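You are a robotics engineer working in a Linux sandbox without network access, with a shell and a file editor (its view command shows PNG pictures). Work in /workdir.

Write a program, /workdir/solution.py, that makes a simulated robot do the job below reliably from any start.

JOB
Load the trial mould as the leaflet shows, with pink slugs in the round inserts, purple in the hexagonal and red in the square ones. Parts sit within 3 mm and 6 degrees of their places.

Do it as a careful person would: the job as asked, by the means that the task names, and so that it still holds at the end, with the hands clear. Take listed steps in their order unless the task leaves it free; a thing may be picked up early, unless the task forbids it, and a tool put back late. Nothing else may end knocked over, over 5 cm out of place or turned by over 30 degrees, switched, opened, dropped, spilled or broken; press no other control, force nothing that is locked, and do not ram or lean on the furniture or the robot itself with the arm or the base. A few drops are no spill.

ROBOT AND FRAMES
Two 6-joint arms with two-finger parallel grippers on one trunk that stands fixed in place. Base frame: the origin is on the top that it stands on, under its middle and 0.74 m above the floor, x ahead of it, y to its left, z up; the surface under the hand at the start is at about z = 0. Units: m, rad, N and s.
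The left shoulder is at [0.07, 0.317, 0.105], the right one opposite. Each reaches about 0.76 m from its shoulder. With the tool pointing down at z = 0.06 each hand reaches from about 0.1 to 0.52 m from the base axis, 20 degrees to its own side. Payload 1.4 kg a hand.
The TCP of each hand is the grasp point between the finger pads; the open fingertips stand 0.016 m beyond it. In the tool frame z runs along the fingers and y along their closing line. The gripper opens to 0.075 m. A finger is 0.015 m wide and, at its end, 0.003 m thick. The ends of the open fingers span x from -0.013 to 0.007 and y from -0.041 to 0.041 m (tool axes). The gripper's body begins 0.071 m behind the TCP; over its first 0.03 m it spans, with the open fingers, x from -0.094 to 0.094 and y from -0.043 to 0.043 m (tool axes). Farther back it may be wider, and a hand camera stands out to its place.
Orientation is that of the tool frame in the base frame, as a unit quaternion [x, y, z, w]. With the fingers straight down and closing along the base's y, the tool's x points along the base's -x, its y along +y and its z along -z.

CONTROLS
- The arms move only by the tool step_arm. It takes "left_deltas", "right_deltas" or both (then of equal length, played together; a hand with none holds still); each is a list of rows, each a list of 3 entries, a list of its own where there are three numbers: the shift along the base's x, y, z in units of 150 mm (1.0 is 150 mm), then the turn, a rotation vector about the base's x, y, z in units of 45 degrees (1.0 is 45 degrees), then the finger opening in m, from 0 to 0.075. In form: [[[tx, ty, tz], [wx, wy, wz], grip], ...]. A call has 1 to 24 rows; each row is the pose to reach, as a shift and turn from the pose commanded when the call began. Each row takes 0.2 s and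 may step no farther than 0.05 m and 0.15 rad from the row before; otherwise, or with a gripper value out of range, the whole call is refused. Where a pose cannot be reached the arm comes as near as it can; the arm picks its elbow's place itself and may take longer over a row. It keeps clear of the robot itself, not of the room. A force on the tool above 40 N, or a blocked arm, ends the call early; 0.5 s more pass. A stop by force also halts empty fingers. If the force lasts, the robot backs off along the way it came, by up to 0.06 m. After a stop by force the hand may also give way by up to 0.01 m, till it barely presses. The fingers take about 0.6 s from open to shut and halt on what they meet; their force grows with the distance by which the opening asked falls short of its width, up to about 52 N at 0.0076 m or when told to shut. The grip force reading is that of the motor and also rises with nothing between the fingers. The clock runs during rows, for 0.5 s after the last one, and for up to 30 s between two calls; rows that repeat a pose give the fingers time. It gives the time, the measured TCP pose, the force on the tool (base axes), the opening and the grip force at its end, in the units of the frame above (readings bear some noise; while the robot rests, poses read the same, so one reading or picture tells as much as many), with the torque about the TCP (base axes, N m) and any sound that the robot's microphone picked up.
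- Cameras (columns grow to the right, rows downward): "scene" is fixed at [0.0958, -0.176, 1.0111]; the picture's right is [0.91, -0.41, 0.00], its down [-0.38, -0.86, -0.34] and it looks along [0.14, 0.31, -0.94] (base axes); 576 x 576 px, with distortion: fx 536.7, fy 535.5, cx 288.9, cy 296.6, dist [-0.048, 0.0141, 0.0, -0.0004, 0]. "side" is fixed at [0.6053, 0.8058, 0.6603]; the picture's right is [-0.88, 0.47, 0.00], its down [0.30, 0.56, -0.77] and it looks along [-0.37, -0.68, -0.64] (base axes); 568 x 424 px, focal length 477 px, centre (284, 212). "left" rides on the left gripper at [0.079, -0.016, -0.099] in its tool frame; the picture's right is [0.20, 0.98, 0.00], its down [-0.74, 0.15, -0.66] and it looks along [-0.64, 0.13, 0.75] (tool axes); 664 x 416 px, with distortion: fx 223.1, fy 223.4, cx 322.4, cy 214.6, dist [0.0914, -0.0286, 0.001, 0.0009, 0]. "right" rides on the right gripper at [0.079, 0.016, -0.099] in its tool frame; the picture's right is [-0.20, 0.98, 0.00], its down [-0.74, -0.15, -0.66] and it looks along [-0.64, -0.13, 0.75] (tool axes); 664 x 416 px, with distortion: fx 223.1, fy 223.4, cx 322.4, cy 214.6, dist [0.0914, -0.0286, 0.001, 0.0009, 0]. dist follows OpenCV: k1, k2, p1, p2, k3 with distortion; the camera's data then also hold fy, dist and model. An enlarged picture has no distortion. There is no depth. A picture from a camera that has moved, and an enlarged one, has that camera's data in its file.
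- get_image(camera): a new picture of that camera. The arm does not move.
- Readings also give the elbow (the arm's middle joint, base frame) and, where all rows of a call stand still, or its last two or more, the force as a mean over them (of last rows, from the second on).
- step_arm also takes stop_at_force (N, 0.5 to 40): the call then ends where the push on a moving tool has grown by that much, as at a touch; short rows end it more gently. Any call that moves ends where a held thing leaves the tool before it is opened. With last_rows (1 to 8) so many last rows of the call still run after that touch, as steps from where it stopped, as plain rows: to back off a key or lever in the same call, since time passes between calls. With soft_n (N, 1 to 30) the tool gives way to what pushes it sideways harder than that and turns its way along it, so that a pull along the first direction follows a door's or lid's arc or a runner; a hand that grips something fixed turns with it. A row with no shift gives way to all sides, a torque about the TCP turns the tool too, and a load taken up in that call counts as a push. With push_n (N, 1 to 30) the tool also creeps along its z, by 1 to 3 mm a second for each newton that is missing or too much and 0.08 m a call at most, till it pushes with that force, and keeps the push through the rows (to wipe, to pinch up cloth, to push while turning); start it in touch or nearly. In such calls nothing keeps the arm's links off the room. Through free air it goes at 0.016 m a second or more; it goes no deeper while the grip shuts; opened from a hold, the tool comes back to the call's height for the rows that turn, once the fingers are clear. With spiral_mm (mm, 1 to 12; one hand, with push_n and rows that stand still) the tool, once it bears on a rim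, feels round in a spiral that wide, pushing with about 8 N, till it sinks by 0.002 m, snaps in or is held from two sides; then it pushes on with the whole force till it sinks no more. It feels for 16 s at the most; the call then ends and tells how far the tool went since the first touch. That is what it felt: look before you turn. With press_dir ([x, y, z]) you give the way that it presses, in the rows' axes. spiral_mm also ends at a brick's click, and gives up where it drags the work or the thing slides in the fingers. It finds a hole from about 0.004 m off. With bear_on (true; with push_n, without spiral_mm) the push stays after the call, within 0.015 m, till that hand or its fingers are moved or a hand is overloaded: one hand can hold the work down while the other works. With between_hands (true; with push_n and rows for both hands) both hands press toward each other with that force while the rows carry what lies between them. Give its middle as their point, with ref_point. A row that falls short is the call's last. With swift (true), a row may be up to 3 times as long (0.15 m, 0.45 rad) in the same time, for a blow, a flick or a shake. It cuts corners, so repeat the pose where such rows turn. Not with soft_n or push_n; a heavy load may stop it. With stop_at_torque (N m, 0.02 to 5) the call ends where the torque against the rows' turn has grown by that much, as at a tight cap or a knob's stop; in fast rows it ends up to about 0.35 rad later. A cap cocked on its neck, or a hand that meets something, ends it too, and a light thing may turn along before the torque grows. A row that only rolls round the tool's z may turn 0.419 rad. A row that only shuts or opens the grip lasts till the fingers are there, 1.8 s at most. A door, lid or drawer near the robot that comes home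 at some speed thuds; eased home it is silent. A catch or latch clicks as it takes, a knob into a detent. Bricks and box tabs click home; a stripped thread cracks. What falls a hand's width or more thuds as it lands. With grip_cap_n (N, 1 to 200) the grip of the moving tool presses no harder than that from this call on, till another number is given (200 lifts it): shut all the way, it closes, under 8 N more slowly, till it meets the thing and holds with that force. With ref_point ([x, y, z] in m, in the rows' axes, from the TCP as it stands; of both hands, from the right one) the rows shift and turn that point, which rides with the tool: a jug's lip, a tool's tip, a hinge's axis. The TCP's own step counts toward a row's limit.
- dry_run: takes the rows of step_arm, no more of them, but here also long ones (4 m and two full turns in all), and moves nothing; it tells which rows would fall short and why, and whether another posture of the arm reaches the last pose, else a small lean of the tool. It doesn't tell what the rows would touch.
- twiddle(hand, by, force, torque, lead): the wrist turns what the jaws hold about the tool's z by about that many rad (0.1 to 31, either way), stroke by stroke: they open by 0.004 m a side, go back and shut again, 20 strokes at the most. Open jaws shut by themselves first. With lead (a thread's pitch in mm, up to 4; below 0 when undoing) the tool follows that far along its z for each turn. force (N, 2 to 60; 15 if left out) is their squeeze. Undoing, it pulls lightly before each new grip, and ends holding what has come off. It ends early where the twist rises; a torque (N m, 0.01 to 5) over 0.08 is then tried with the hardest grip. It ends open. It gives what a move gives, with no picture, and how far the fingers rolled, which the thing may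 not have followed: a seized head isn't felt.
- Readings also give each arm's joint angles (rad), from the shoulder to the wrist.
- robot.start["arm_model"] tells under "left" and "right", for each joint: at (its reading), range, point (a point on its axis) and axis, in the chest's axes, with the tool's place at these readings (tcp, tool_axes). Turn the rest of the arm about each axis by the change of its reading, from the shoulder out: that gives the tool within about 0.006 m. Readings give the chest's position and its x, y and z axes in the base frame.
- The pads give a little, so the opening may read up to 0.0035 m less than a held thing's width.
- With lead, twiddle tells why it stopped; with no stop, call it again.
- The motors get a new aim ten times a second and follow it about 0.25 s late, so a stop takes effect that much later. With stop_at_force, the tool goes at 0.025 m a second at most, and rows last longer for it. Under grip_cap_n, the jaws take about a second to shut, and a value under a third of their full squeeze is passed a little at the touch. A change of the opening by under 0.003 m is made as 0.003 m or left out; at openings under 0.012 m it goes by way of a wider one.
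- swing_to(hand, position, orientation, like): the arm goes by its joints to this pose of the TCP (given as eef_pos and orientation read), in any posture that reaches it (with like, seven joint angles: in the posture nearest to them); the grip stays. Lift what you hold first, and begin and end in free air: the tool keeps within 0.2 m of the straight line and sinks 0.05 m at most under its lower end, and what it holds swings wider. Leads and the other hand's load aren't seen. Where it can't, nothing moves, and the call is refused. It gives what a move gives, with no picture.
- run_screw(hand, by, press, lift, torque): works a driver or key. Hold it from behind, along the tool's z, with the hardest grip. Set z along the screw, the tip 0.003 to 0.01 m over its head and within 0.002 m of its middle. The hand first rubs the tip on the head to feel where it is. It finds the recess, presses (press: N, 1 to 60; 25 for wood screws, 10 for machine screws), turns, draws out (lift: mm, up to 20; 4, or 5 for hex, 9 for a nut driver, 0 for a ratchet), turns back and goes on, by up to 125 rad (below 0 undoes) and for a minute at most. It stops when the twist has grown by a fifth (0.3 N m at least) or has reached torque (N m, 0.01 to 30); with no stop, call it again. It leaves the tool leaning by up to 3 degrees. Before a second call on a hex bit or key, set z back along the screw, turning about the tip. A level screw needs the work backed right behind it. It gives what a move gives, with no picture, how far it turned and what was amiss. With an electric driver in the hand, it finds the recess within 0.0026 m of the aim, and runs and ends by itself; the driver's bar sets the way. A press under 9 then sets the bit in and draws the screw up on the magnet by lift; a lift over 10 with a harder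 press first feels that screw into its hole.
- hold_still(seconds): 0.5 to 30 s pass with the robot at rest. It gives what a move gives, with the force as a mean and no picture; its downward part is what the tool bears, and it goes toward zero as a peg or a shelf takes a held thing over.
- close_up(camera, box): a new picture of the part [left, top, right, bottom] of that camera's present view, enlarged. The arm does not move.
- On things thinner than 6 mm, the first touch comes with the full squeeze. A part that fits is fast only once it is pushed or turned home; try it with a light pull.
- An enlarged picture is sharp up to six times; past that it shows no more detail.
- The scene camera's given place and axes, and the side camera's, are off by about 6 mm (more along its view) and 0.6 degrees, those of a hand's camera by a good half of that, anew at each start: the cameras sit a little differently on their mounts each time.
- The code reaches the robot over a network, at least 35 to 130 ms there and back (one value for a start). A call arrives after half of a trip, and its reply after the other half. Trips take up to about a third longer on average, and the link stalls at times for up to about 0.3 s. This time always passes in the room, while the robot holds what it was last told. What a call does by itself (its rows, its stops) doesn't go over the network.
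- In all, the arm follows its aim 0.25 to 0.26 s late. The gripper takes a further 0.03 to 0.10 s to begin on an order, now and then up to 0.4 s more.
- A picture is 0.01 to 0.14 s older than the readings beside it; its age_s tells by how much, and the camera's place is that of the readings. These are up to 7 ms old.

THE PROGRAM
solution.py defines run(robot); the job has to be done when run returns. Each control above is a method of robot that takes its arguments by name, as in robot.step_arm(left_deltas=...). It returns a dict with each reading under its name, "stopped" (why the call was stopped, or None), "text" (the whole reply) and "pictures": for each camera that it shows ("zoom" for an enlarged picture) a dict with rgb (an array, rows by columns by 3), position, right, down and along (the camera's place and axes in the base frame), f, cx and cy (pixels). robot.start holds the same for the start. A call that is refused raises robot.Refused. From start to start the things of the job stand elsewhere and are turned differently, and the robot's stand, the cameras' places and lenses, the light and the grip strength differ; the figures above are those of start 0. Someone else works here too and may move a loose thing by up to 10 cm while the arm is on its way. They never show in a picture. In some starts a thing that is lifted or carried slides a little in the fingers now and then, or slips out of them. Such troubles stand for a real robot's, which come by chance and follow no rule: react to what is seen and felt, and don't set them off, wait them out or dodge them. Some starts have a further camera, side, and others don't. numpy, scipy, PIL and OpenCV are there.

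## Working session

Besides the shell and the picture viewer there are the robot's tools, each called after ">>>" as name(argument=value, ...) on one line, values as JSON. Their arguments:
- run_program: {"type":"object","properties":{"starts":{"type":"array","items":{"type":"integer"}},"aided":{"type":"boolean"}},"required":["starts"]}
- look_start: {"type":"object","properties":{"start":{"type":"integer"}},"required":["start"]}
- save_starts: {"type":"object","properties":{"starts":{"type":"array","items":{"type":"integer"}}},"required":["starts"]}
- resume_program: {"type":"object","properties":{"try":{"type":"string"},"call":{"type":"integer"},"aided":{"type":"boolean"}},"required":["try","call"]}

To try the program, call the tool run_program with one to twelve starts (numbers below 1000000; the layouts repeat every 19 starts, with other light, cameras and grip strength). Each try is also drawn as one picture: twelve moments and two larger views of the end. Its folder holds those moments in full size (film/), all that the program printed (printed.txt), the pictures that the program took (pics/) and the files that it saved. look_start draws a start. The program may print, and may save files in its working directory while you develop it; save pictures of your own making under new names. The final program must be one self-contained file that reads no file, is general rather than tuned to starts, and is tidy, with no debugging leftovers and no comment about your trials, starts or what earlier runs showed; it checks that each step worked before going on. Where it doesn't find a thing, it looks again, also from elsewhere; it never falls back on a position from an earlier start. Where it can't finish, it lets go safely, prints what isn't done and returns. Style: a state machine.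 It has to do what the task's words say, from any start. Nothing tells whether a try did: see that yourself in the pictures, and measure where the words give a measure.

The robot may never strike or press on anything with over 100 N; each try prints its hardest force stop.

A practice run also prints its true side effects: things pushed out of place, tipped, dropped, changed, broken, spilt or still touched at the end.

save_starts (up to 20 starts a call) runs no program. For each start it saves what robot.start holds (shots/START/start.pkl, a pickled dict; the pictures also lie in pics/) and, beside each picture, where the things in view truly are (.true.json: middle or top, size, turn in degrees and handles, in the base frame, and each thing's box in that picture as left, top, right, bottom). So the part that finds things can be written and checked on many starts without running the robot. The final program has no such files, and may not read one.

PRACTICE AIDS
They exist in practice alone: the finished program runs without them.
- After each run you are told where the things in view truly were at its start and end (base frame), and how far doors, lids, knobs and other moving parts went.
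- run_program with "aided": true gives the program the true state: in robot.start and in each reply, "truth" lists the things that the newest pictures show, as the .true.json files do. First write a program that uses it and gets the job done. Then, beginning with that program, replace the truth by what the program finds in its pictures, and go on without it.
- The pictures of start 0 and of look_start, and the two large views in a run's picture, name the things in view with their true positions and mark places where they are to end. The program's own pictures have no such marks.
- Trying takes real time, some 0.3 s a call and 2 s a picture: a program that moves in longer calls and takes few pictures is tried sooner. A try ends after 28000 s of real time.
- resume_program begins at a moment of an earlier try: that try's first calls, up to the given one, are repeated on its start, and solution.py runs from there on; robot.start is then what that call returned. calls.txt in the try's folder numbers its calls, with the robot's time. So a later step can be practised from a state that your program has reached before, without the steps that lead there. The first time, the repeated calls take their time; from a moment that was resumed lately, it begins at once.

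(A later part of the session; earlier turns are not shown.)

```bash
cd /workdir; cat dev/src/d_parts.py dev/src/e_view.py
```

```text
# ---------------------------------------------------------------------------- the kit and the gripper

# Ranges of hue (degrees), saturation and value.  Glare bleaches brass and copper.
GLARE = (20, 70), (0.09, 0.6), (0.93, 1)
COLOURS = {"green": [((100, 180), (0.15, 0.7), (0.15, 1))],
           "steel": [((0, 360), (0, 0.2), (0.3, 1))],
           "white": [((0, 360), (0, 0.18), (0.6, 1))],
           "black": [((0, 360), (0, 1), (0, 0.27))],
           "wood": [((22, 42), (0.3, 0.68), (0.3, 1))],
           "brass": [((37, 95), (0.55, 1), (0.15, 1)), GLARE],
           "copper": [((9, 44), (0.53, 1), (0.15, 1)), GLARE],
           "pink": [((-38, 8), (0.18, 0.55), (0.35, 1))],
           "purple": [((255, 315), (0.25, 1), (0.12, 1))],
           "red": [((-14, 9), (0.56, 1), (0.2, 1))]}


@dataclass(eq=False)
class Kind:
    """A kind of thing.  Lengths are in mm."""
    name: str
    shape: Shape
    colour: str
    patch: tuple            # half length, half width and height of what shows the colour
    host: "Kind" = None     # what it is put on
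    seats: list = ()        # its places on the host
    entry: float = 0        # how far it slides into or on to its seat
    width: float = 0        # its width between the fingers, along its x axis
    hold: float = 0         # height at which the pads take it
    squeeze: float = 25     # grip force in N
    give: float = 0         # the share by which that force narrows it
    sunk: float = 0         # how deep it stands in the rack; such a part cannot stand by itself
    leans: tuple = ()       # leans in degrees at which it can lie after a fall
    other_holds: tuple = ()  # further heights at which it can be taken then
    reversible: bool = False  # whether its two ends are alike

    @property
    def large(self):
        return self.shape.radius > 50 * MM

    @cached_property
    def pinched(self):
        """Its shape between the fingers."""
        if not self.give:
            return self.shape
        return Shape([Loft(loft.rings * (1 - self.give, 1, 1)) for loft in self.shape.lofts], self.shape.symmetry, 1.5 * MM)

    @cached_property
    def twins(self):
        """The moves that leave it looking the same."""
        count = min(self.shape.symmetry, 24)
        turns = pose(rotation=about(2, np.arange(count) * 2 * np.pi / count))
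        if self.reversible:
            return np.vstack([turns, turns @ pose(2 * self.shape.middle, about(0, np.pi))])
        return turns


def places(points, z):
    return [flat_pose(x * MM, y * MM, z * MM) for x, y in points]


CORNERS = [(x, y) for x in (-86, 86) for y in (-50, 50)]
POCKETS = [("round", ROUND, 16, "brass", "pink", [(-50, -28), (-50, 28)]),
           ("hexagonal", 6, 15, "steel", "purple", [(0, -28), (0, 28)]),
           ("square", 4, 14, "copper", "red", [(50, -28), (50, 28)])]

MOULD = Kind("mould", Shape([bar(4, 64, 0, 28, longer=36)] + [hole(ROUND, 5.4, 1, 28, at) for at in CORNERS]
                            + [hole(sides, half + 0.5, 1, 28, at) for _, sides, half, _, _, points in POCKETS for at in points],
                            spacing=3 * MM), "steel", (100, 64, 28))
RACK = Kind("rack", Shape([bar(4, 30, 0, 28, longer=95)], 2, 3 * MM), "wood", (125, 30, 28))
TRAY = Kind("tray", Shape([bar(4, 64, 0, 4, longer=33)], 2, 3 * MM), "white", (97, 64, 4))
INSERTS = [Kind(f"{name} insert", Shape([bar(sides, half, 0, 28, (1.2, 0.6)), hole(ROUND, 10.2, 1.5, 28)], sides, 1.5 * MM),
                colour, (15, 15, 26 if colour == "steel" else 16), MOULD, places(points, 14),
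                entry=14, width=2 * half, hold=22, leans=(90, 180), other_holds=(14, 7))
           for name, sides, half, colour, _, points in POCKETS]
SLUGS = [Kind(f"{colour} slug", Shape([bar(ROUND, 9, 0, 22, (1.2, 1.2))], ROUND, 1.5 * MM), colour, (9, 9, 15), MOULD,
              places(points, 30), entry=12, width=18, hold=18, squeeze=14, give=0.035,
              leans=(90,), other_holds=(13,), reversible=True)
         for _, _, _, _, colour, points in POCKETS]
HALF_PIN = [(0, 0), (3.55, 0), (4.95, 3.2), (4.95, 16), (8.35, 16), (8.95, 16.6)]
PIN = Kind("guide pin", Shape([lathe(ROUND, HALF_PIN + [(half, 57 - z) for half, z in HALF_PIN[::-1]])], ROUND, 1.5 * MM),
           "black", (9, 9, 42), MOULD, places(CORNERS, 12), entry=16, width=17.9, hold=30, sunk=16,
           leans=(90,), other_holds=(36,), reversible=True)
LID = Kind("lid", Shape([bar(4, 64, 0, 8, longer=36), bar(4, 11, 8, 34, longer=21), hole(ROUND, 3.5, 1, 34)]
                        + [hole(ROUND, 5.4, 0.5, 8, at) for at in CORNERS], 2, 3 * MM),
           "steel", (100, 64, 8), MOULD, places([(0, 0)], 53), entry=16, width=64, hold=20, squeeze=50)
DIAL = Kind("thermometer", Shape([lathe(ROUND, [(0, 0), (2, 0), (3, 1.5), (3, 20), (18.9, 20), (18.9, 32.2), (17.9, 33.3), (0, 33.3)]),
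                                  hole(ROUND, 17.1, 0.01, 33.8)], ROUND),
            "steel", (18, 18, 41), LID, places([(0, 0)], 14), entry=20, width=37.8, hold=29.5, sunk=20,
            leans=(50, 90, 180), other_holds=(26,))

STEPS = [INSERTS, SLUGS, [PIN], [LID], [DIAL]]
KINDS = [MOULD, LID, RACK, TRAY, DIAL, PIN, *SLUGS, *INSERTS]

# Sections of a finger in the tool frame: z, front, back, outer and inner face (mm).
FINGER = [(-55, 5.3, -92, 26.4, 1.1), (-24.3, 5.6, -41.2, 13.3, 1.7), (-10.9, 5.7, -29.5, 7.7, 0.9),
          (2.6, 5.7, -17.2, 5.3, 0), (16, 6, -5, 2.8, 0)]
PALM = hull(np.array([(x, y, z) for x in (12, -95) for y in (-70, 70) for z in (-54, -130)]) * MM)
PAD, TIP = np.array([0, 0, 10 * MM]), np.array([0, 0, 12.5 * MM])
FINGERTIPS = np.array([(x, y, 16) for x in (-5, 6) for y in (-12, 12)]) * MM


def finger(side, opening):
    rings = [[(x, side * (y + opening / MM / 2), z)
              for x, y in ((front, inner), (front, outer), (back, outer / 2), (back, inner))][::side]
             for z, front, back, outer, inner in FINGER]
    return Loft(np.array([*rings, np.tile(np.mean(rings[-1], 0), (4, 1))]) * MM, creased=False)


def hand_blocks(opening):
    """The fingers and the palm, in the tool frame."""
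    return finger(1, opening).blocks() + finger(-1, opening).blocks() + [PALM]


def hand_points(opening, camera):
    """Points all over the fingers, palm, wrist and camera, in the tool frame."""
    points = [(x, y, z) for x in np.linspace(-94, 12, 5) for y in np.linspace(-43, 43, 5) for z in (-71, -105)]
    points += [(-44 + 35 * np.cos(a), 35 * np.sin(a), z) for a in np.arange(6) * np.pi / 3 for z in (-150, -200)]
    points += [camera / MM + (x, y, z) for x in (-45, -18, 18) for y in (-20, 20) for z in (-18, 14)]
    for side in (-1, 1):
        for z in (16, 11, 6, 0, -6, -13, -20, -30, -42, -55):
            front, back, outer, inner = (np.interp(z, *np.array(FINGER)[:, [0, k]].T) for k in range(1, 5))
            points += [(x, side * (y + opening / MM / 2), z)
                       for x, y in ((front, inner), (front, outer), (back, outer / 2), (back, inner))]
        points += [(x, side * (y + opening / MM / 2), z)
                   for x, z in ((-48, -24), (-60, -31), (-76, -35), (-92, -39)) for y in (0, 10)]
    return np.array(points) * MM


# ---------------------------------------------------------------------------- pictures and fitting

class View:
    """A picture with its lens, the camera's pose and the blocks that hide parts of the scene."""

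    def __init__(self, picture, camera, blocks=()):
        self.picture, self.rgb, self.camera, self.blocks = picture, picture["rgb"], camera, list(blocks)
        self.size = np.array(self.rgb.shape[1::-1])
        self.focal = np.array([picture["f"], picture.get("fy", picture["f"])])
        self.centre = np.array([picture["cx"], picture["cy"]]) - 0.5
        self.distortion = np.array(picture.get("dist", np.zeros(5)), float)
        self.tone = cv2.GaussianBlur(self.rgb.astype(np.float32) / 255, (0, 0), 0.7)
        self.hsv = cv2.cvtColor(self.tone, cv2.COLOR_RGB2HSV)
        self.fields = {}

    @property
    def eye(self):
        return self.camera[:3, 3]

    def project(self, points):
        local = (np.asarray(points) - self.eye) @ self.camera[:3, :3]
        depth = np.maximum(local[..., 2], 1e-4)
        x, y = local[..., 0] / depth, local[..., 1] / depth
        k1, k2, p1, p2, k3 = self.distortion
        square = np.minimum(x * x + y * y, 3.0)
        gain = 1 + square * (k1 + square * (k2 + square * k3))
        return np.stack([x * gain + 2 * p1 * x * y + p2 * (square + 2 * x * x),
                         y * gain + p1 * (square + 2 * y * y) + 2 * p2 * x * y], -1) * self.focal + self.centre

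    def rays(self, pixels):
        ideal = cv2.undistortPoints(((np.reshape(pixels, (-1, 1, 2)) - self.centre) / self.focal),
                                    np.eye(3), self.distortion)[:, 0]
        return unit(np.column_stack([ideal, np.ones(len(ideal))])) @ self.camera[:3, :3].T

    def on_plane(self, pixels, z):
        rays = self.rays(pixels)
        return self.eye + rays * ((z - self.eye[2]) / np.minimum(rays[:, 2], -1e-3))[:, None]

    def inside(self, pixels, border=3):
        return ((pixels > border) & (pixels < self.size - 1 - border)).all(-1)

    def sees(self, points, blocks=()):
        return self.inside(self.project(points)) & ~hidden(points, self.eye, self.blocks + list(blocks), 1 * MM)

    def scale_at(self, point):
        """Pixels per metre at a point."""
        return self.focal[0] / max((point - self.eye) @ self.camera[:3, 2], 0.03)

    @staticmethod
    def sample(image, pixels):
        pixels = pixels.astype(np.float32)
        return cv2.remap(image, pixels[..., 0], pixels[..., 1], cv2.INTER_LINEAR, borderMode=cv2.BORDER_REPLICATE)

    def tint(self, colour):
        """A picture that is 1 where this one has the colour, else 0."""
        hue, saturation, value = np.moveaxis(self.hsv, -1, 0)
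        return np.any([((hue - first) % 360 <= last - first) & (saturation >= pale) & (saturation <= rich)
                       & (value >= dark) & (value <= bright)
                       for (first, last), (pale, rich), (dark, bright) in COLOURS[colour]], 0).astype(np.float32)

    @cached_property
    def open(self):
        """A picture that is 1 where the view is not blocked."""
        pixels = np.dstack(np.meshgrid(*(np.arange(2.0, size, 4) for size in self.size)))
        blocked = hidden(self.eye + self.rays(pixels), self.eye, self.blocks, 2 * MM)
        return cv2.resize(1 - blocked.reshape(pixels.shape[:2]).astype(np.float32), tuple(self.size))

    def from_above(self, colour, points):
        """How much of a colour a grid of points shows, and which of them are in view."""
        pixels = self.project(points)
        return self.sample(self.tint(colour), pixels), (self.sample(self.open, pixels) > 0.9) & self.inside(pixels)

    def share(self, kind, where, blocks=()):
        """The share of what is in view of a thing that has its colour."""
        corners = self.project(apply(where, kind.shape.points))
        pixels = np.dstack(np.meshgrid(*np.linspace(corners.min(0), corners.max(0), 40).T))
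        rays = self.rays(pixels)
        shown = self.inside(pixels).ravel() & (first_hit(self.eye, rays, placed(kind.shape.blocks, where))
                                               < first_hit(self.eye, rays, self.blocks + list(blocks), 0.5 * MM))
        return self.sample(self.tint(kind.colour), pixels).ravel()[shown].sum() / max(shown.sum(), 1)

    def edge_field(self, blur):
        """Edge strength as a vector at twice the edge normal's angle, spread over about blur pixels."""
        level = max(0, round(2 * np.log2(max(blur, 1))))
        if not self.fields:
            gx, gy = (cv2.Sobel(np.sqrt(self.tone), cv2.CV_32F, *order) / 8 for order in ((1, 0), (0, 1)))
            doubled = np.dstack([(gx * gx - gy * gy).sum(2), 2 * (gx * gy).sum(2)])
            power = length(doubled)[..., None]
            self.fields[None] = doubled / (power + 0.02 ** 2)
        if level not in self.fields:
            self.fields[level] = cv2.GaussianBlur(self.fields[None], (0, 0), 2 ** (level / 2))
        return self.fields[level]


class Outline:
    """The visible edge points of a shape at some pose in a view, and how they move with the pose."""

    def __init__(self, view, shape, where, blocks=()):
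        eye = apply(inverse(where), view.eye)
        points, tangents, weights = shape.edges_facing(eye)
        keep = ~hidden(points + 2 * MM * unit(eye - points), eye, shape.blocks, -0.1 * MM)
        self.whole = weights[keep].sum()
        keep[keep] = view.sees(apply(where, points[keep]), blocks)
        points, tangents, self.weights = points[keep], tangents[keep], weights[keep]
        world = apply(where, points)
        self.pixels = view.project(world)
        slide = np.stack([view.project(world + 1e-5 * axis) - self.pixels for axis in where[:3, :3].T], -1) / 1e-5
        self.motion = np.concatenate([slide, np.cross((points - shape.middle)[:, None], slide)], -1)
        run = np.einsum("nij,nj->ni", slide, tangents)
        self.scale = view.scale_at(apply(where, shape.middle))
        self.weights = self.weights * np.minimum(length(run) / self.scale, 1)
        self.along = unit(run)
        self.across = self.along[:, ::-1] * [1, -1]

    def overlap(self, other):
        """The share of this outline that runs along another."""
        offsets = (other.pixels - self.pixels[:, None]) / self.scale
        shared = ((np.abs(self.along @ other.along.T) > 0.95) & (length(offsets) < 3 * MM)
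                  & (np.abs((offsets * other.across).sum(-1)) < 1.2 * MM))
        return self.weights[shared.any(1)].sum() / max(self.weights.sum(), MM)

    def support(self, view, steps, blur):
        """Mean edge support after each of many small changes of pose."""
        every = max(1, len(self.pixels) // 150)
        across, weights = self.across[::every], self.weights[::every]
        moved = self.pixels[::every] + (steps @ self.motion[::every].reshape(-1, 6).T).reshape(len(steps), -1, 2)
        doubled = np.column_stack([across[:, 0] ** 2 - across[:, 1] ** 2, 2 * across[:, 0] * across[:, 1]])
        values = view.sample(view.edge_field(blur), moved) * view.inside(moved, 0)[..., None]
        return values.reshape(len(steps), -1) @ (doubled * weights[:, None]).ravel() / weights.sum()

    def match(self, view, reach):
        """Distance to the likeliest picture edge across each point, and how clear that edge is."""
        offsets = np.arange(-reach - 1.5, reach + 1.51, 0.5)
        line = self.pixels[:, None] + offsets[:, None] * self.across[:, None]
        profile = sum(view.sample(view.tone, line + k * self.along[:, None]) for k in (-1.2, 0, 1.2)) / 3
        slope = length((profile[:, 3:] - profile[:, :-3]) / np.sqrt(profile.mean(1, keepdims=True) + 0.01)) / 3
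        offsets = offsets[1:-2] + 0.25
        peaks = (slope[:, 1:-1] >= slope[:, :-2]) & (slope[:, 1:-1] > slope[:, 2:])
        appeal = peaks * np.sqrt(slope[:, 1:-1]) * np.exp(-(offsets[1:-1] / reach) ** 2)
        rows, best = np.arange(len(slope)), appeal.argmax(1) + 1
        left, top, right = (slope[rows, best + k] for k in (-1, 0, 1))
        distance = offsets[best] + np.clip(0.25 * (left - right) / np.minimum(left - 2 * top + right, -1e-9), -0.5, 0.5)
        return distance, top ** 2 / (top ** 2 + 0.015 ** 2) * (appeal.max(1) > 0)


@dataclass
class Fit:
    """A fitted pose: the share of edges found, the share and length of those in view, and the information gained."""
    where: np.ndarray
    quality: float = 0.0
    seen: float = 0.0
    extent: float = 0.0
    information: np.ndarray = field(default_factory=lambda: np.zeros((6, 6)))

    @property
    def merit(self):
        """The length of edge that is found beyond what chance would give."""
        return (self.quality - 0.3) * self.extent


def spread(shift, rise, lean, yaw):
    """Standard deviations of a pose along and about the base axes, from mm and degrees."""
    return np.array([shift * MM, shift * MM, rise * MM, lean * DEG, lean * DEG, yaw * DEG]) + 1e-6


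def own_axes(where):
    """The matrix that takes a step in a pose's own axes to the base axes."""
    return np.kron(np.eye(2), where[:3, :3])


def refine(views, shape, start, prior, sigma, blocks=(), reaches=(2.0, 1.2, 0.7, 0.5, 0.4)):
    """Pull a shape's edges on to those in the pictures, looking less far (mm) in each round."""
    where, stiffness = start, own_axes(prior).T @ np.diag(sigma ** -2) @ own_axes(prior)
    for reach in reaches:
        slopes, distances, weights, widths, seen = [], [], [], [], 0.0
        for view in views:
            outline = Outline(view, shape, where, blocks)
            if len(outline.pixels) < 8:
                continue
            pixels = max(reach * MM * outline.scale, 1.5)
            distance, clarity = outline.match(view, pixels)
            noise = np.hypot(0.35, 0.08 * MM * outline.scale)
            slopes.append(np.einsum("ni,nij->nj", outline.across, outline.motion) / noise)
            distances.append(distance / noise)
            weights.append(np.column_stack([outline.weights, clarity]))
            widths.append(np.full(len(distance), max(0.3 * pixels / noise, 1.0)))
            seen = max(seen, outline.weights.sum() / outline.whole)
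        if not slopes:
            return Fit(where)
        slopes, distances, weights, widths = map(np.concatenate, (slopes, distances, weights, widths))
        drift, step = step_between(prior, where, shape.middle), np.zeros(6)
        for _ in range(5):
            trust = weights.prod(1) / (4 * MM) / (1 + ((distances - slopes @ step) / widths) ** 2) ** 1.5
            information = slopes.T @ (slopes * trust[:, None])
            step = np.linalg.solve(information + stiffness, slopes.T @ (trust * distances) - stiffness @ drift)
        where = nudged(where, step, shape.middle)
    found = weights.prod(1) * np.exp(-0.5 * ((distances - slopes @ step) / 2.0) ** 2)
    return Fit(where, found.sum() / weights[:, 0].sum(), seen, weights[:, 0].sum(), information)


def locate(views, shape, guesses, sigma, blocks=(), tries=600):
    """Best fit of a shape near any of the guessed poses, each uncertain by sigma."""
    random, view, leads = np.random.default_rng(0), views[0], []
    play = max(sigma[:3].max(), sigma[3:5].max() * shape.radius / 2)
    for guess in guesses:
        outline = Outline(view, shape, guess, blocks)
        if len(outline.pixels) < 8:
            continue
        steps, size = np.zeros((1, 6)), 1.0
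        while True:
            blur = max(0.4 * size * play, 0.5 * MM) * outline.scale
            steps = np.vstack([steps, steps[random.integers(len(steps), size=tries)]
                               + random.normal(size=(tries, 6)) * sigma * size])
            score = outline.support(view, steps @ own_axes(guess), blur) * np.exp(-0.02 * ((steps / sigma) ** 2).sum(1))
            steps, size = steps[np.argsort(-score)[:12]], size / 2
            if size * play < 0.4 * MM:
                break
        leads.append((score.max(), nudged(guess, steps[0] @ own_axes(guess), shape.middle), guess))
    leads.sort(key=lambda lead: -lead[0])
    fits = [refine(views, shape, start, guess, sigma, blocks) for _, start, guess in leads[:3 + len(leads) // 8]]
    return max(fits, key=lambda fit: fit.merit, default=Fit(guesses[0]))
```

```bash
cd /workdir; cat dev/src/a_geom.py dev/src/c_shapes.py dev/src/f_kin.py dev/src/g_hand.py
```

```text
"""Load the trial mould: inserts, slugs, guide pins, lid and thermometer, in the leaflet's order.

One arm does the job, guided by its hand camera.  Every part is a small edge model that is fitted
to the pictures.  Views of the mould calibrate the arm; each held part is then measured in the
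fingers, steered over its hole, lowered by touch, let go and checked by sight.
"""
from copy import copy
from dataclasses import dataclass, field, replace
from enum import Enum, auto
from functools import cached_property

import cv2
import numpy as np
from scipy.optimize import least_squares
from scipy.spatial import ConvexHull
from scipy.spatial.transform import Rotation

MM = 0.001
DEG = np.pi / 180
UP = np.array([0.0, 0.0, 1.0])
DOWN = np.diag([-1.0, 1.0, -1.0])


# ---------------------------------------------------------------------------- poses

def turn(vector):
    """Rotation matrices from rotation vectors."""
    vector = np.asarray(vector, float)
    return Rotation.from_rotvec(vector.reshape(-1, 3)).as_matrix().reshape(vector.shape[:-1] + (3, 3))


def about(axis, angle):
    """Rotation matrices about the x (0), y (1) or z (2) axis."""
    return turn(np.multiply.outer(angle, np.eye(3)[axis]))


def rotvec(matrix):
    return Rotation.from_matrix(matrix[..., :3, :3]).as_rotvec()


def pose(position=(0, 0, 0), rotation=np.eye(3)):
    """Homogeneous transforms; both arguments may be stacks."""
    position = np.asarray(position, float)
    result = np.zeros(np.broadcast_shapes(position.shape[:-1], rotation.shape[:-2]) + (4, 4))
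    result[..., :3, :3], result[..., :3, 3], result[..., 3, 3] = rotation, position, 1
    return result


def flat_pose(x, y, z=0.0, yaw=0.0):
    return pose((x, y, z), about(2, yaw))


def inverse(transform):
    return np.linalg.inv(transform)


def apply(transform, points):
    points = np.asarray(points, float)
    if transform.ndim == 2:
        return points @ transform[:3, :3].T + transform[:3, 3]
    return points @ np.swapaxes(transform[..., :3, :3], -1, -2) + transform[..., None, :3, 3]


def shifted(transform, shift):
    return pose(shift) @ transform


def raised(transform, height):
    return shifted(transform, np.multiply.outer(height, UP))


def nudged(transform, step, pivot):
    """The transform after a small shift and turn about a pivot, all in its own axes."""
    rotation = turn(step[..., 3:])
    return transform @ pose(step[..., :3] + pivot - rotation @ pivot, rotation)


def step_between(start, end, pivot):
    """The step with which nudged() leads from one transform to the other."""
    change = inverse(start) @ end
    return np.concatenate([change[..., :3, :3] @ pivot + change[..., :3, 3] - pivot, rotvec(change)], -1)


def yaw_of(transform):
    return np.arctan2(transform[..., 1, 0], transform[..., 0, 0])


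def lean_of(transform):
    return np.arccos(np.clip(transform[2, 2], -1, 1))


def levelled(transform, z):
    return flat_pose(transform[0, 3], transform[1, 3], z, yaw_of(transform))


def wrap(angle, period=2 * np.pi):
    return (angle + period / 2) % period - period / 2


def unit(vector):
    return vector / np.maximum(np.linalg.norm(vector, axis=-1, keepdims=True), 1e-12)


def length(vector):
    return np.linalg.norm(vector, axis=-1)


# ---------------------------------------------------------------------------- edge models

ROUND = 48
CONVEX, CONCAVE, SMOOTH = range(3)


def hull(points):
    """Face planes of the convex hull of some points."""
    return np.unique(ConvexHull(points).equations.round(7), axis=0)


class Loft:
    """A surface through a series of anticlockwise rings of points; a solid one runs from bottom to top."""

    def __init__(self, rings, solid=True, creased=True):
        self.rings, self.solid, self.creased = np.array(rings, float), solid, creased
        self.round = self.rings.shape[1] == ROUND
        following = np.roll(self.rings, -1, 1)
        self.normals = unit(np.cross(following[1:] - self.rings[:-1], self.rings[1:] - following[:-1]))
        self.walls = [k for k in range(len(self.rings) - 1)
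                      if solid and self.rings[k + 1, 0, 2] - self.rings[k, 0, 2] > 2 * MM]

    def edges(self, spacing):
        """Rows of point, tangent, the two faces' normals, kind of edge and the length it stands for."""
        rings, normals, rows = self.rings, self.normals, []

        def add(start, end, first, second, kind):
            count = max(1, round(length(end - start) / spacing))
            for share in (np.arange(count) + 0.5) / count:
                rows.append([*(start + share * (end - start)), *unit(end - start), *first, *second,
                             kind, length(end - start) / count])

        for j in range(rings.shape[1]):
            for k in range(1, len(rings) - 1):
                start, end, below, above = rings[k, j - 1], rings[k, j], normals[k - 1, j - 1], normals[k, j - 1]
                bend = np.cross(below, above) @ unit(end - start)
                add(start, end, below, above, CONCAVE if bend > 0 else CONVEX if self.creased and bend < -0.45 else SMOOTH)
            for k in self.walls:
                add(rings[k, j], rings[k + 1, j], normals[k, j - 1], normals[k, j],
                    CONVEX if self.creased and not self.round else SMOOTH)
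        return np.array(rows)

    def blocks(self):
        """The convex pieces that hide what lies behind them."""
        return [hull(self.rings[k:k + 2, ::3 if self.round else 1].reshape(-1, 3)) for k in self.walls]


def lathe(sides, profile, at=(0, 0), longer=0.0, solid=True):
    """A round or polygonal loft; the profile lists (half width, z) in mm."""
    angles = (np.arange(sides) + 0.5) * 2 * np.pi / sides
    x, y = np.array([np.cos(angles), np.sin(angles)]) / (1 if sides == ROUND else np.cos(np.pi / sides))
    return Loft([np.column_stack([half * x + longer * np.sign(x) + at[0], half * y + at[1], np.full(sides, z)]) * MM
                 for half, z in profile], solid)


def bar(sides, half, low, high, chamfers=(0, 0), longer=0.0):
    """A prism or cylinder, with chamfers at its lower and upper rim."""
    lower, upper = chamfers
    profile = [(0, low), (half - lower, low), (half, low + lower), (half, high - upper), (half - upper, high), (0, high)]
    return lathe(sides, list(dict.fromkeys(profile)), longer=longer)


def hole(sides, half, chamfer, z, at=(0, 0)):
    """The chamfered mouth of a hole in a face at height z."""
    profile = [(half + chamfer + 1, z), (half + chamfer, z), (half, z - chamfer), (half, z - chamfer - 1)]
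    return lathe(sides, profile, at, solid=False)


class Shape:
    """A rigid thing made of lofts.  It looks the same after a turn of 1 / symmetry about its z axis."""

    def __init__(self, lofts, symmetry=1, spacing=2 * MM):
        self.lofts, self.symmetry = lofts, symmetry
        self.edges = np.vstack([loft.edges(spacing) for loft in lofts])
        self.blocks = [block for loft in lofts for block in loft.blocks()]
        self.points = np.vstack([loft.rings.reshape(-1, 3) for loft in lofts if loft.solid])
        self.height, self.radius = self.points[:, 2].max(), length(self.points[:, :2]).max()
        self.middle = np.array([0, 0, self.height / 2])

    @cached_property
    def probes(self):
        """A few points that are spread over the whole shape."""
        points, chosen = np.vstack([self.points, self.edges[:, :3]]), [0]
        for _ in range(40):
            chosen.append(length(points[:, None] - points[chosen]).min(1).argmax())
        return points[chosen]

    def joined(self, parts):
        """This shape together with others, given as pairs of shape and pose."""
        whole = copy(self)
        for shape, where in parts:
            edges = shape.edges.copy()
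            edges[:, :12] = (edges[:, :12].reshape(-1, 3) @ where[:3, :3].T).reshape(-1, 12)
            edges[:, :3] += where[:3, 3]
            whole.edges, whole.blocks = np.vstack([whole.edges, edges]), whole.blocks + placed(shape.blocks, where)
        return whole

    def edges_facing(self, eye):
        """Points, tangents and weights of the edges that are turned towards an eye."""
        edges = self.edges
        sight = unit(eye - edges[:, :3])
        first, second = (sight * edges[:, 6:9]).sum(1) > 0, (sight * edges[:, 9:12]).sum(1) > 0
        outline = (first != second) & (edges[:, 12] != CONCAVE)
        crease = first & second & (edges[:, 12] != SMOOTH)
        sharp = (edges[:, 6:9] * edges[:, 9:12]).sum(1) < 0.3
        weight = np.where(outline, 1.0, np.where(sharp, 0.7, 0.3)) * edges[:, 13]
        keep = outline | crease
        return edges[keep, :3], edges[keep, 3:6], weight[keep]


def first_hit(eye, sights, blocks, margin=0.0):
    """At what multiple of each line of sight it first meets one of some convex blocks, grown by a margin."""
    nearest = np.full(len(sights), np.inf)
    for planes in blocks:
        slope = planes[:, :3] @ sights.T + 1e-12
        crossing = (margin - planes[:, :3] @ eye - planes[:, 3])[:, None] / slope
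        enter, leave = np.where(slope < 0, crossing, 0).max(0), np.where(slope > 0, crossing, np.inf).min(0)
        nearest = np.where(enter < leave, np.minimum(nearest, enter), nearest)
    return nearest


def hidden(points, eye, blocks, margin):
    return first_hit(eye, points - eye, blocks, margin) < 1


def placed(blocks, transform):
    return [planes @ inverse(transform) for planes in blocks]


# ---------------------------------------------------------------------------- kinematics and calibration

class Linkage:
    """The arm's geometry.  Angles: swing, shoulder, elbow, wrist pitch, wrist side tilt and roll."""

    LOW = np.array([-2.4, -1.52, 0.42, -1.52, -1.52, -2.04])
    HIGH = np.array([2.4, 2.04, 3.04, 1.52, 1.52, 2.04])

    def __init__(self, model, chest):
        points, axes = np.array(model["point"]) + chest, np.array(model["axis"])
        self.foot = points[0] * [1, 1, 0]
        self.shoulder = np.array([length(points[1, :2] - points[0, :2]), 0, points[1, 2]])
        self.upper, self.fore = length(points[3] - points[1]), length(points[4] - points[3])
        self.crank = model["at"][3] - np.arccos(unit(points[3] - points[1]) @ unit(points[4] - points[3]))
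        wrist = points[5] + axes[5] * ((points[6] - points[5]) @ axes[5])
        self.drop = length(wrist - points[4])
        self.tool = np.array(model["tool_axes"]) @ (np.array(model["tcp"]) + chest - wrist)

    def joints(self, angles):
        """Places of the shoulder, elbow, pitch joint and wrist, and the tool's rotation."""
        swing, shoulder, elbow, pitch, side, roll = np.moveaxis(angles, -1, 0)
        plane, places = about(2, swing), [np.broadcast_to(self.shoulder, angles.shape[:-1] + (3,))]
        for link, angle in ((self.upper, shoulder), (self.fore, shoulder + elbow - self.crank),
                            (self.drop, shoulder + elbow + pitch)):
            places.append(places[-1] + link * np.stack([np.sin(angle), 0 * angle, np.cos(angle)], -1))
        rotation = plane @ about(1, shoulder + elbow + pitch - np.pi) @ about(0, side) @ about(2, roll) @ DOWN
        return [self.foot + np.einsum("...ij,...j->...i", plane, place) for place in places], rotation

    def forward(self, angles):
        places, rotation = self.joints(angles)
        return pose(places[-1] + rotation @ self.tool, rotation)

    def solve(self, tool):
        """Angles for tool poses; out of reach, the elbow comes out straight."""
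        wrist = tool[..., :3, 3] - tool[..., :3, :3] @ self.tool - self.foot
        swing = np.arctan2(wrist[..., 1], wrist[..., 0])
        local = about(2, -swing) @ tool[..., :3, :3] @ DOWN
        tilt = np.arctan2(-local[..., 0, 2], local[..., 2, 2])
        out = length(wrist[..., :2]) - self.drop * np.sin(tilt) - self.shoulder[0]
        up = wrist[..., 2] + self.drop * np.cos(tilt) - self.shoulder[2]
        bend = np.arccos(np.clip((out ** 2 + up ** 2 - self.upper ** 2 - self.fore ** 2)
                                 / (2 * self.upper * self.fore), -1, 1))
        shoulder = np.arctan2(out, up) - np.arctan2(self.fore * np.sin(bend), self.upper + self.fore * np.cos(bend))
        elbow = bend + self.crank
        return np.stack([swing, shoulder, elbow, np.pi - tilt - shoulder - elbow,
                         -np.arcsin(np.clip(local[..., 1, 2], -1, 1)),
                         np.arctan2(local[..., 1, 0], local[..., 1, 1])], -1)


class Calibration:
    """The errors of the arm's joints, its stand and its camera's place, from views of the mould and the fingers.

    The values are six joint offsets, six for the camera, and the stand's height and two leans."""

    SIGMA = np.r_[np.array([0.01, 2, 2, 5, 3, 5]) * DEG, spread(3.5, 3.5, 0.35, 0.35), 2 * MM, 1.5 * DEG, 1.5 * DEG]
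    PLAY = np.array([0.03, 0.05, 0.05, 0.15, 0.2, 0.2]) * DEG

    def __init__(self, linkage, nominal_mount):
        self.linkage, self.nominal_mount = linkage, nominal_mount
        self.values = np.zeros(len(self.SIGMA))
        self.sightings, self.fingers = [], []

    def stand(self, values):
        return nudged(np.eye(4), np.r_[0, 0, values[12:15], 0], self.linkage.foot)

    def true_tool(self, reading, values=None):
        values = self.values if values is None else values
        return self.stand(values) @ self.linkage.forward(self.linkage.solve(reading) + values[:6])

    def angles_for(self, tool):
        return self.linkage.solve(inverse(self.stand(self.values)) @ tool) - self.values[:6]

    def reading_for(self, tool):
        """The readings at tool poses, or as near to them as the joints allow."""
        return self.linkage.forward(np.clip(self.angles_for(tool), Linkage.LOW, Linkage.HIGH))

    def mount(self, values=None):
        values = self.values if values is None else values
        return nudged(self.nominal_mount, values[6:12], np.zeros(3))

    def add_fingers(self, camera, fit):
        """A fit of the fingers' outline, which ties the camera to the tool."""
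        covariance = np.linalg.inv(fit.information + np.eye(6)) + np.diag(spread(0.8, 0.8, 0.6, 0.6) ** 2)
        self.fingers.append((inverse(camera) @ fit.where, np.linalg.cholesky(np.linalg.inv(covariance)).T))

    def add_sighting(self, reading, camera, fit):
        """A fit of the mould, weighted by its information and by the play in the joints."""
        angles, relative = self.linkage.solve(reading), inverse(camera) @ fit.where
        wobble = self.linkage.forward(angles + np.diag(self.PLAY)) @ inverse(self.linkage.forward(angles))
        play = step_between(fit.where, wobble @ fit.where, MOULD.shape.middle)
        covariance = np.linalg.inv(fit.information + np.eye(6)) + play.T @ play + np.diag(spread(0.15, 0.15, 0.05, 0.05) ** 2)
        self.sightings.append((reading, relative, np.linalg.cholesky(np.linalg.inv(covariance)).T))

    def solve(self, mould):
        """Update the calibration; returns the mould's pose in the corrected frame."""
        readings, relatives, weights = map(np.array, zip(*self.sightings))

        def residuals(x):
            seen = self.true_tool(readings, x) @ self.mount(x) @ relatives
            errors = step_between(seen, flat_pose(x[-3], x[-2], 0, x[-1]), MOULD.shape.middle)
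            fingers = [weight @ step_between(self.mount(x) @ relative, np.eye(4), np.zeros(3))
                       for relative, weight in self.fingers]
            return np.concatenate([np.einsum("nij,nj->ni", weights, errors).ravel(), *fingers, x[:-3] / self.SIGMA])

        start = np.r_[self.values, mould[0, 3], mould[1, 3], yaw_of(mould)]
        result = least_squares(residuals, start, x_scale=0.01, loss="soft_l1", f_scale=2.0)
        self.values, (x, y, yaw) = result.x[:-3], result.x[-3:]
        return flat_pose(x, y, 0, yaw)


def camera_pose(picture):
    axes = np.column_stack([picture["right"], picture["down"], picture["along"]])
    return pose(picture["position"], Rotation.from_matrix(axes).as_matrix())


# ---------------------------------------------------------------------------- the hand

def aim(position, heading, tilt=0.0):
    """Tool poses that face along a heading, with the fingers tilted forward from straight down."""
    return pose(position, about(2, heading) @ about(1, -tilt) @ DOWN)


class Hand:
    """One arm with its gripper and camera.  Poses are in the calibrated frame."""

    WIDE = 0.075

    def __init__(self, robot, side):
        self.robot, self.side = robot, side
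        self.read(robot.start)
        self.linkage = Linkage(robot.start["arm_model"][side], robot.start["chest position"])
        self.lens = robot.start["pictures"][side]
        self.calibration = Calibration(self.linkage, inverse(self.reading) @ camera_pose(self.lens))
        self.opening = self.WIDE
        self.read(robot.hold_still(seconds=0.5))

    def read(self, reply):
        rotation = Rotation.from_quat(reply[f"{self.side}_orientation"]).as_matrix()
        self.reading, self.width = pose(reply[f"{self.side}_eef_pos"], rotation), reply[f"{self.side}_grip_width"]
        return reply.get("stopped")

    @property
    def tool(self):
        return self.calibration.true_tool(self.reading)

    def azimuth(self, point):
        offset = point[..., :2] - self.linkage.foot[:2]
        return np.arctan2(offset[..., 1], offset[..., 0])

    def station(self, radius, azimuth, z, swivel=0.0, tilt=0.0):
        """The tool pose in reach that comes nearest to one given about the arm's foot."""
        wish = flat_pose(*self.linkage.foot, azimuth) @ aim((radius, 0, z), swivel, tilt)
        return self.calibration.true_tool(self.calibration.reading_for(wish))

    def rows(self, path):
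        goals = self.calibration.reading_for(np.array(path))
        shifts, turns = goals[:, :3, 3] - self.reading[:3, 3], rotvec(goals @ inverse(self.reading))
        for row in range(1, len(turns)):
            if length(turns[row] - turns[row - 1]) > np.pi:
                turns[row] -= 2 * np.pi * unit(turns[row])
        return {f"{self.side}_deltas": [[list(shift / 0.15), list(turned / (45 * DEG)), self.opening]
                                        for shift, turned in zip(shifts, turns)]}

    def follow(self, path, pace=35 * MM, **options):
        """Move through some poses at a pace per row; returns why the arm stopped early, or None."""
        start, steps = self.tool, []
        for goal in path:
            step = step_between(start, goal, np.zeros(3))
            count = int(max(length(step[:3]) / pace, length(step[3:]) / (3.6 * pace))) + 1
            steps += list(nudged(start, np.outer(np.arange(1, count + 1) / count, step), np.zeros(3)))
            start = goal
        for first in range(0, len(steps), 24):
            batch = steps[first:first + 24]
            if stopped := self.read(self.robot.step_arm(**self.rows(batch), **options)):
                return stopped
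            if length(self.calibration.reading_for(batch[-1])[:3, 3] - self.reading[:3, 3]) > 30 * MM:
                return "the pose is out of reach"
        return None

    def can_follow(self, path):
        """Whether the robot finds all of a path in reach and clear of itself."""
        chosen = np.unique(np.linspace(0, len(path) - 1, 20).round().astype(int))
        return "every row is in reach" in self.robot.dry_run(**self.rows(np.array(path)[chosen]))["text"]

    def set_fingers(self, opening, **options):
        self.opening = opening
        self.read(self.robot.step_arm(**{f"{self.side}_deltas": [[[0, 0, 0], [0, 0, 0], opening]] * 2}, **options))

    def view(self, picture):
        self.reading = camera_pose(picture) @ inverse(self.calibration.nominal_mount)
        return View(picture, self.tool @ self.calibration.mount(), placed(hand_blocks(self.width), self.tool))

    def look(self):
        return self.view(self.robot.get_image(camera=self.side)["pictures"][self.side])

    def zoom(self, point, radius):
        """An enlarged view of what lies within a radius of a point."""
        whole = View(self.lens, self.tool @ self.calibration.mount())
        half = np.clip(radius * whole.scale_at(point), whole.size[1] / 12, whole.size[1] / 2) * whole.size / whole.size[1]
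        corner = np.clip(whole.project(point) - half, 0, whole.size - 2 * half)
        reply = self.robot.close_up(camera=self.side, box=[int(v) for v in (*corner, *(corner + 2 * half))])
        return self.view(reply["pictures"]["zoom"])
```

```bash
cd /workdir; ls runs | tail -12; cat dev/sm.sh dev/nt.sh dev/show.py dev/tr.py dev/inject.py dev/shim.py; bash dev/sm.sh 016
```

```text
015_start127
015_start128
015_start130
015_start131
016_start114
016_start117
016_start126
016_start200
016_start201
016_start202
016_start203
016_start204
#!/bin/bash
# sm.sh BATCH : one line of events per run
for d in /workdir/runs/$1*; do echo "=== $(basename $d)"; grep -E '^ *[0-9]+ (!|SURVEY|SEARCH|SET_DOWN|GIVE|FINISH)| plan rest| inject plan' $d/notes.txt | cut -c1-170 | awk '{printf "%s | ", $0} END{print ""}' | sed 's/  */ /g' | cut -c1-${2:-2200}; done
#!/bin/bash
# nt.sh RUN a b : notes without the weak matches
awk -v a=$2 -v b=$3 '$1>=a && $1<=b' /workdir/runs/$1*/notes.txt | grep -v "recognise.* q0.[0-${4:-5}]" | grep -v inspect | cut -c1-150
import sys,cv2; sys.path.insert(0,'/workdir/dev')
from lg import *; from mont import mont
d,S,log=load(sys.argv[1]); F=files(d,log); ns=[min(F,key=lambda k:abs(k-int(a))) for a in sys.argv[2:]]
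mont([cv2.imread(F[n]) for n in ns],min(3,len(ns)) if len(ns)!=4 else 2,'/workdir/pics/tmp.png',labels=ns,bgr=True)
"""Calls with the truth of the thing nearest to the tool."""
import sys; sys.path.insert(0,'/workdir/dev')
from lg import *
d,S,log=load(sys.argv[1]); side=[k for n,kw,r in log for k in kw if k.endswith('_deltas')][-1][:-7]
pos=None
for n in range(1,int(sys.argv[3])+1):
    name,kw,r=log[n-1]
    if not isinstance(r,str) and side+'_eef_pos' in r: pos=np.array(r[side+'_eef_pos'])
    if n<int(sys.argv[2]) or isinstance(r,str) or name=='dry_run': continue
    T=[t for t in r.get('truth',[]) if len(sys.argv)<5 or sys.argv[4] in t['name']]
    t=min(T,key=lambda t:np.linalg.norm(np.array(t['centre'])-pos)) if T else None
    s='%d %s'%(n,name[:5])
    if name=='step_arm':
        rows=kw[side+'_deltas']
        s+=' %d %s g%.0f %s -> %s F%s w%.4f t%.1f %s'%(len(rows),np.round(np.array(rows[-1][0])*150,1),rows[-1][2]*1e3,kw.get('stop_at_force',''),np.round(pos*1e3,1),r[side+'_contact_force'],r[side+'_grip_width'],r['clock'],(r['stopped'] or '')[:60])
        if 'sound' in r: s+=' SOUND '+str(r['sound'])
    elif t: s+=' %s %s y%s t%s'%(t['name'],t['centre'],t['yaw'],t['tilt'])
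    print(s)
# dev only: deliberate drops, to exercise the recoveries
_PLAIN=%PLAIN%
_I={}
def _key(start): return int(start['pictures']['scene']['cx']*1000+start['pictures']['scene']['f']*7000)
def _setup(self):
    if 'plan' in _I: return
    k=_key(self.robot.start); rng=_I['rng']=np.random.default_rng(k); _I['count']={}; _I['plan']=plan={}
    if k in _PLAIN: return
    for step,n in enumerate(%COUNTS%):
        for i in rng.choice([6,6,4,1,1][step],n,replace=False): plan[step,int(i)]=str(rng.choice(['lift','mid','above','above','hover']))
    note('inject plan',str(plan))
def _due(self,modes):
    _setup(self); step=[self.part.kind in s for s in STEPS].index(True)
    key=step,sum(t.host is not None for t in self.bench.all(*STEPS[step]))
    if _I['plan'].get(key) in modes: return _I['plan'].pop(key)
def _drop(self,mode,aside):
    if aside: self.move([shifted(self.hand.tool,np.r_[_I['rng'].uniform(-1,1,2)*aside*MM,0])])
    note('inject',mode,(self.hand.tool@self.hold)[:3,3]/MM)
    self.hand.set_fingers(min(self.hand.width+10*MM,0.075)); self.hand.set_fingers(0.0) if not self.part.kind.large and mode!='hover' else None
    self.hand.opening=0; self.hand.width=0.0 if self.holding() else self.hand.width
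    raise Setback('INJECTED '+mode+' '+self.part.kind.name)
_carry,_align,_insert=Loader.carry,Loader.align,Loader.insert
def carry(self):
    m=_due(self,('lift','mid'))
    if m=='mid':
        g=self.planner.place(self.part.kind,self.hold,self.planner.seatings)
        if g is not None:
            p=self.planner.route(self.hand.tool,g,self.load); self.move(p[1:max(2,int(len(p)*_I['rng'].uniform(.3,.8)))])
    if m: _drop(self,m,0)
    return _carry(self)
def align(self):
    if m:=_due(self,('above',)): _drop(self,m,15)
    return _align(self)
def insert(self):
    if m:=_due(self,('hover',)): _drop(self,m,5)
    return _insert(self)
Loader.carry,Loader.align,Loader.insert=carry,align,insert
import pickle, time, traceback, builtins
_T0=time.time(); _R=[None]; _L=[]; _P=[]
def print(*a):
    s='%3d ! '%(len(_R[0].log) if _R[0] else 0)+' '.join(map(str,a)); _L.append(s); _P.append(s)
def note(tag,*a):
    n=len(_R[0].log) if _R[0] else 0
    if len(a)==4 and isinstance(a[1],Fit):
        name,f,prior,share=a
        d='' if prior is None else ' d(%.1f %.1f %.1f|%.1f %.1f)'%(*(f.where[:3,3]-prior[:3,3])/MM,np.degrees(np.arccos(np.clip(f.where[:3,2]@prior[:3,2],-1,1))),rotvec(f.where@inverse(prior))[2]/DEG)
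        _L.append('%3d  %s %s q%.2f s%.2f c%.2f at(%.0f %.0f %.1f|%.1f)%s'%(n,tag,name,f.quality,f.seen,share,*f.where[:3,3]/MM,lean_of(f.where)/DEG,d))
    else: _L.append('%3d  %s '%(n,tag)+' '.join(str(np.round(x,4)) if not isinstance(x,str) else x for x in a))
def _strip(r):
    r=dict(r)
    if 'pictures' in r: r['pictures']={c:{k:v for k,v in p.items() if k!='rgb'} for c,p in r['pictures'].items()}
    return r
class _Rec:
    def __init__(s,robot): s.robot=robot; s.start=robot.start; s.Refused=robot.Refused; s.log=[]
    def __getattr__(s,name):
        def f(**kw):
            if len(s.log)>2200 or time.time()-_T0>5400: raise RuntimeError('practice cap')
            try: r=getattr(s.robot,name)(**kw)
            except s.Refused as e: s.log.append((name,kw,str(e))); raise
            s.log.append((name,kw,_strip(r))); return r
        return f
def _wrap(name):
    f=getattr(Loader,name)
    def g(self):
        _L.append('%3d %s %s t=%.0f'%(len(_R[0].log),name.upper(),self.part.kind.name if self.part and name not in('choose','survey','review') else '',time.time()-_T0)); return f(self)
    setattr(Loader,name,g)
for _s in State:
    if _s is not State.DONE: _wrap(_s.name.lower())
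def run(robot):
    _R[0]=rec=_Rec(robot)
    try: Loader(rec).run()
    except Exception: print(traceback.format_exc())
    finally:
        pickle.dump((_strip(robot.start),rec.log),open('log.pkl','wb')); open('notes.txt','w').write('\n'.join(_L)+'\n')
        builtins.print('%d calls, %.0f s, %d remarks'%(len(rec.log),time.time()-_T0,len(_P))); builtins.print('\n'.join(_P[:4]+_P[4:][-3:])[-700:])
=== 016_start114
 26 SURVEY t=45 | 241 SURVEY t=540 | 630 FINISH thermometer t=1091 | 
=== 016_start117
 26 SURVEY t=44 | 234 ! CARRY: the round insert has left the fingers | 250 SEARCH round insert t=574 | 623 FINISH thermometer t=1089 | 
=== 016_start126
 26 SURVEY t=45 | 165 ! CHECK: the square insert is not in its place | 598 FINISH thermometer t=1037 | 
=== 016_start200
 26 SURVEY t=44 | 135 inject plan {(0, 3): 'hover', (1, 1): 'lift', (1, 4): 'above', (2, 2): 'above', (3, 0): 'lift', (4, 0): 'mid'} | 224 ! INSERT: INJECTED hover hexagonal insert | 241 SEARCH hexagonal insert t=521 | 357 ! CARRY: INJECTED lift pink slug | 382 SEARCH pink slug t=774 | 480 ! ALIGN: INJECTED above pink slug | 503 SEARCH pink slug t=916 | 627 ! ALIGN: INJECTED above guide pin | 653 SEARCH guide pin t=1115 | 736 ! CARRY: INJECTED lift lid | 738 SEARCH lid t=1221 | 769 ! PICK: the lid is not where it was | 770 SURVEY t=1253 | 859 ! CARRY: INJECTED mid thermometer | 868 SEARCH thermometer t=1378 | 876 plan restings 155.0 25.533 | 884 ! PICK: the fingers met something above the thermometer | 893 SURVEY t=1448 | 923 plan restings 150.0 30.3272 | 935 SET_DOWN thermometer t=1518 | 960 ! PICK: the hand does not come to rest over the thermometer | 970 SEARCH thermometer t=1580 | 1040 FINISH thermometer t=1712 | 
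=== 016_start201
 26 SURVEY t=48 | 128 inject plan {(0, 5): 'mid', (1, 3): 'above', (1, 4): 'above', (2, 1): 'above', (3, 0): 'mid', (4, 0): 'hover'} | 176 ! PICK: the square insert is not where it was | 193 SEARCH square insert t=465 | 287 ! CARRY: INJECTED mid round insert | 302 SEARCH round insert t=755 | 426 ! ALIGN: INJECTED above red slug | 449 SEARCH red slug t=928 | 495 ! ALIGN: INJECTED above pink slug | 517 SEARCH pink slug t=1004 | 549 SURVEY t=1063 | 584 SEARCH pink slug t=1126 | 616 SURVEY t=1177 | 651 SEARCH pink slug t=1245 | 683 SURVEY t=1300 | 718 SEARCH pink slug t=1366 | 750 SURVEY t=1421 | 785 SEARCH pink slug t=1484 | 817 GIVE_UP pink slug t=1527 | 817 FINISH pink slug t=1527 | 817 ! Not done: 1 x pink slug | 817 ! Not done: 1 x purple slug | 817 ! Not done: 4 x guide pin | 817 ! Not done: 1 x lid | 817 ! Not done: 1 x thermometer | 
=== 016_start202
 26 SURVEY t=46 | 82 inject plan {(0, 1): 'mid', (1, 1): 'above', (1, 5): 'above', (2, 2): 'above', (3, 0): 'hover', (4, 0): 'mid'} | 116 ! CARRY: INJECTED mid hexagonal insert | 135 SEARCH hexagonal insert t=284 | 227 ! PICK: the square insert has left the fingers | 243 SEARCH square insert t=560 | 338 ! ALIGN: INJECTED above pink slug | 373 SEARCH pink slug t=762 | 494 ! ALIGN: INJECTED above purple slug | 515 SEARCH purple slug t=915 | 538 ! CHOOSE: the fingers cannot get at any of the parts | 557 SURVEY t=969 | 609 ! CHOOSE: the fingers cannot get at any of the parts | 628 SEARCH purple slug t=1081 | 652 ! CHOOSE: the fingers cannot get at any of the parts | 671 SURVEY t=1132 | 724 ! CHOOSE: the fingers cannot get at any of the parts | 743 SEARCH purple slug t=1237 | 765 ! CHOOSE: the fingers cannot get at any of the parts | 784 SURVEY t=1288 | 816 SEARCH purple slug t=1348 | 838 ! CHOOSE: the fingers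 cannot get at any of the parts | 857 SURVEY t=1401 | 893 SEARCH purple slug t=1468 | 916 ! CHOOSE: the fingers cannot get at any of the parts | 935 GIVE_UP purple slug t=1510 | 935 FINISH purple slug t=1510 | 935 ! Not done: 1 x purple slug | 935 ! Not done: 4 x guide pin | 935 ! Not done: 1 x lid | 935 ! Not done: 1 x thermometer | 
=== 016_start203
 26 SURVEY t=41 | 122 inject plan {(0, 3): 'mid', (1, 1): 'above', (1, 0): 'above', (2, 0): 'mid', (3, 0): 'lift', (4, 0): 'hover'} | 194 ! CARRY: INJECTED mid square insert | 211 SEARCH square insert t=461 | 220 plan restings 45.0 44.9057 | 228 SET_DOWN square insert t=600 | 323 ! ALIGN: INJECTED above red slug | 357 SEARCH red slug t=808 | 401 ! ALIGN: INJECTED above purple slug | 433 SEARCH purple slug t=890 | 470 SURVEY t=956 | 511 SEARCH purple slug t=1036 | 548 SURVEY t=1104 | 589 SEARCH purple slug t=1193 | 626 SURVEY t=1254 | 666 SEARCH purple slug t=1333 | 703 SURVEY t=1399 | 743 SEARCH purple slug t=1482 | 780 GIVE_UP purple slug t=1530 | 780 FINISH purple slug t=1530 | 780 ! Not done: 2 x pink slug | 780 ! Not done: 2 x purple slug | 780 ! Not done: 1 x red slug | 780 ! Not done: 4 x guide pin | 780 ! Not done: 1 x lid | 780 ! Not done: 1 x thermometer | 
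=== 016_start204
 26 SURVEY t=46 | 104 inject plan {(0, 4): 'lift', (1, 3): 'above', (1, 1): 'above', (2, 3): 'hover', (3, 0): 'lift', (4, 0): 'above'} | 211 ! CARRY: INJECTED lift square insert | 227 SEARCH square insert t=509 | 322 ! ALIGN: INJECTED above pink slug | 355 SEARCH pink slug t=742 | 426 ! ALIGN: INJECTED above red slug | 449 SEARCH red slug t=850 | 516 ! PICK: the fingers met something above the red slug | 536 SEARCH red slug t=955 | 676 ! INSERT: INJECTED hover guide pin | 709 ! CARRY: INJECTED lift lid | 711 SEARCH lid t=1177 | 771 ! ALIGN: INJECTED above thermometer | 780 SEARCH thermometer t=1255 | 819 plan restings 140.0 38.7909 | 852 FINISH thermometer t=1542 | 
```

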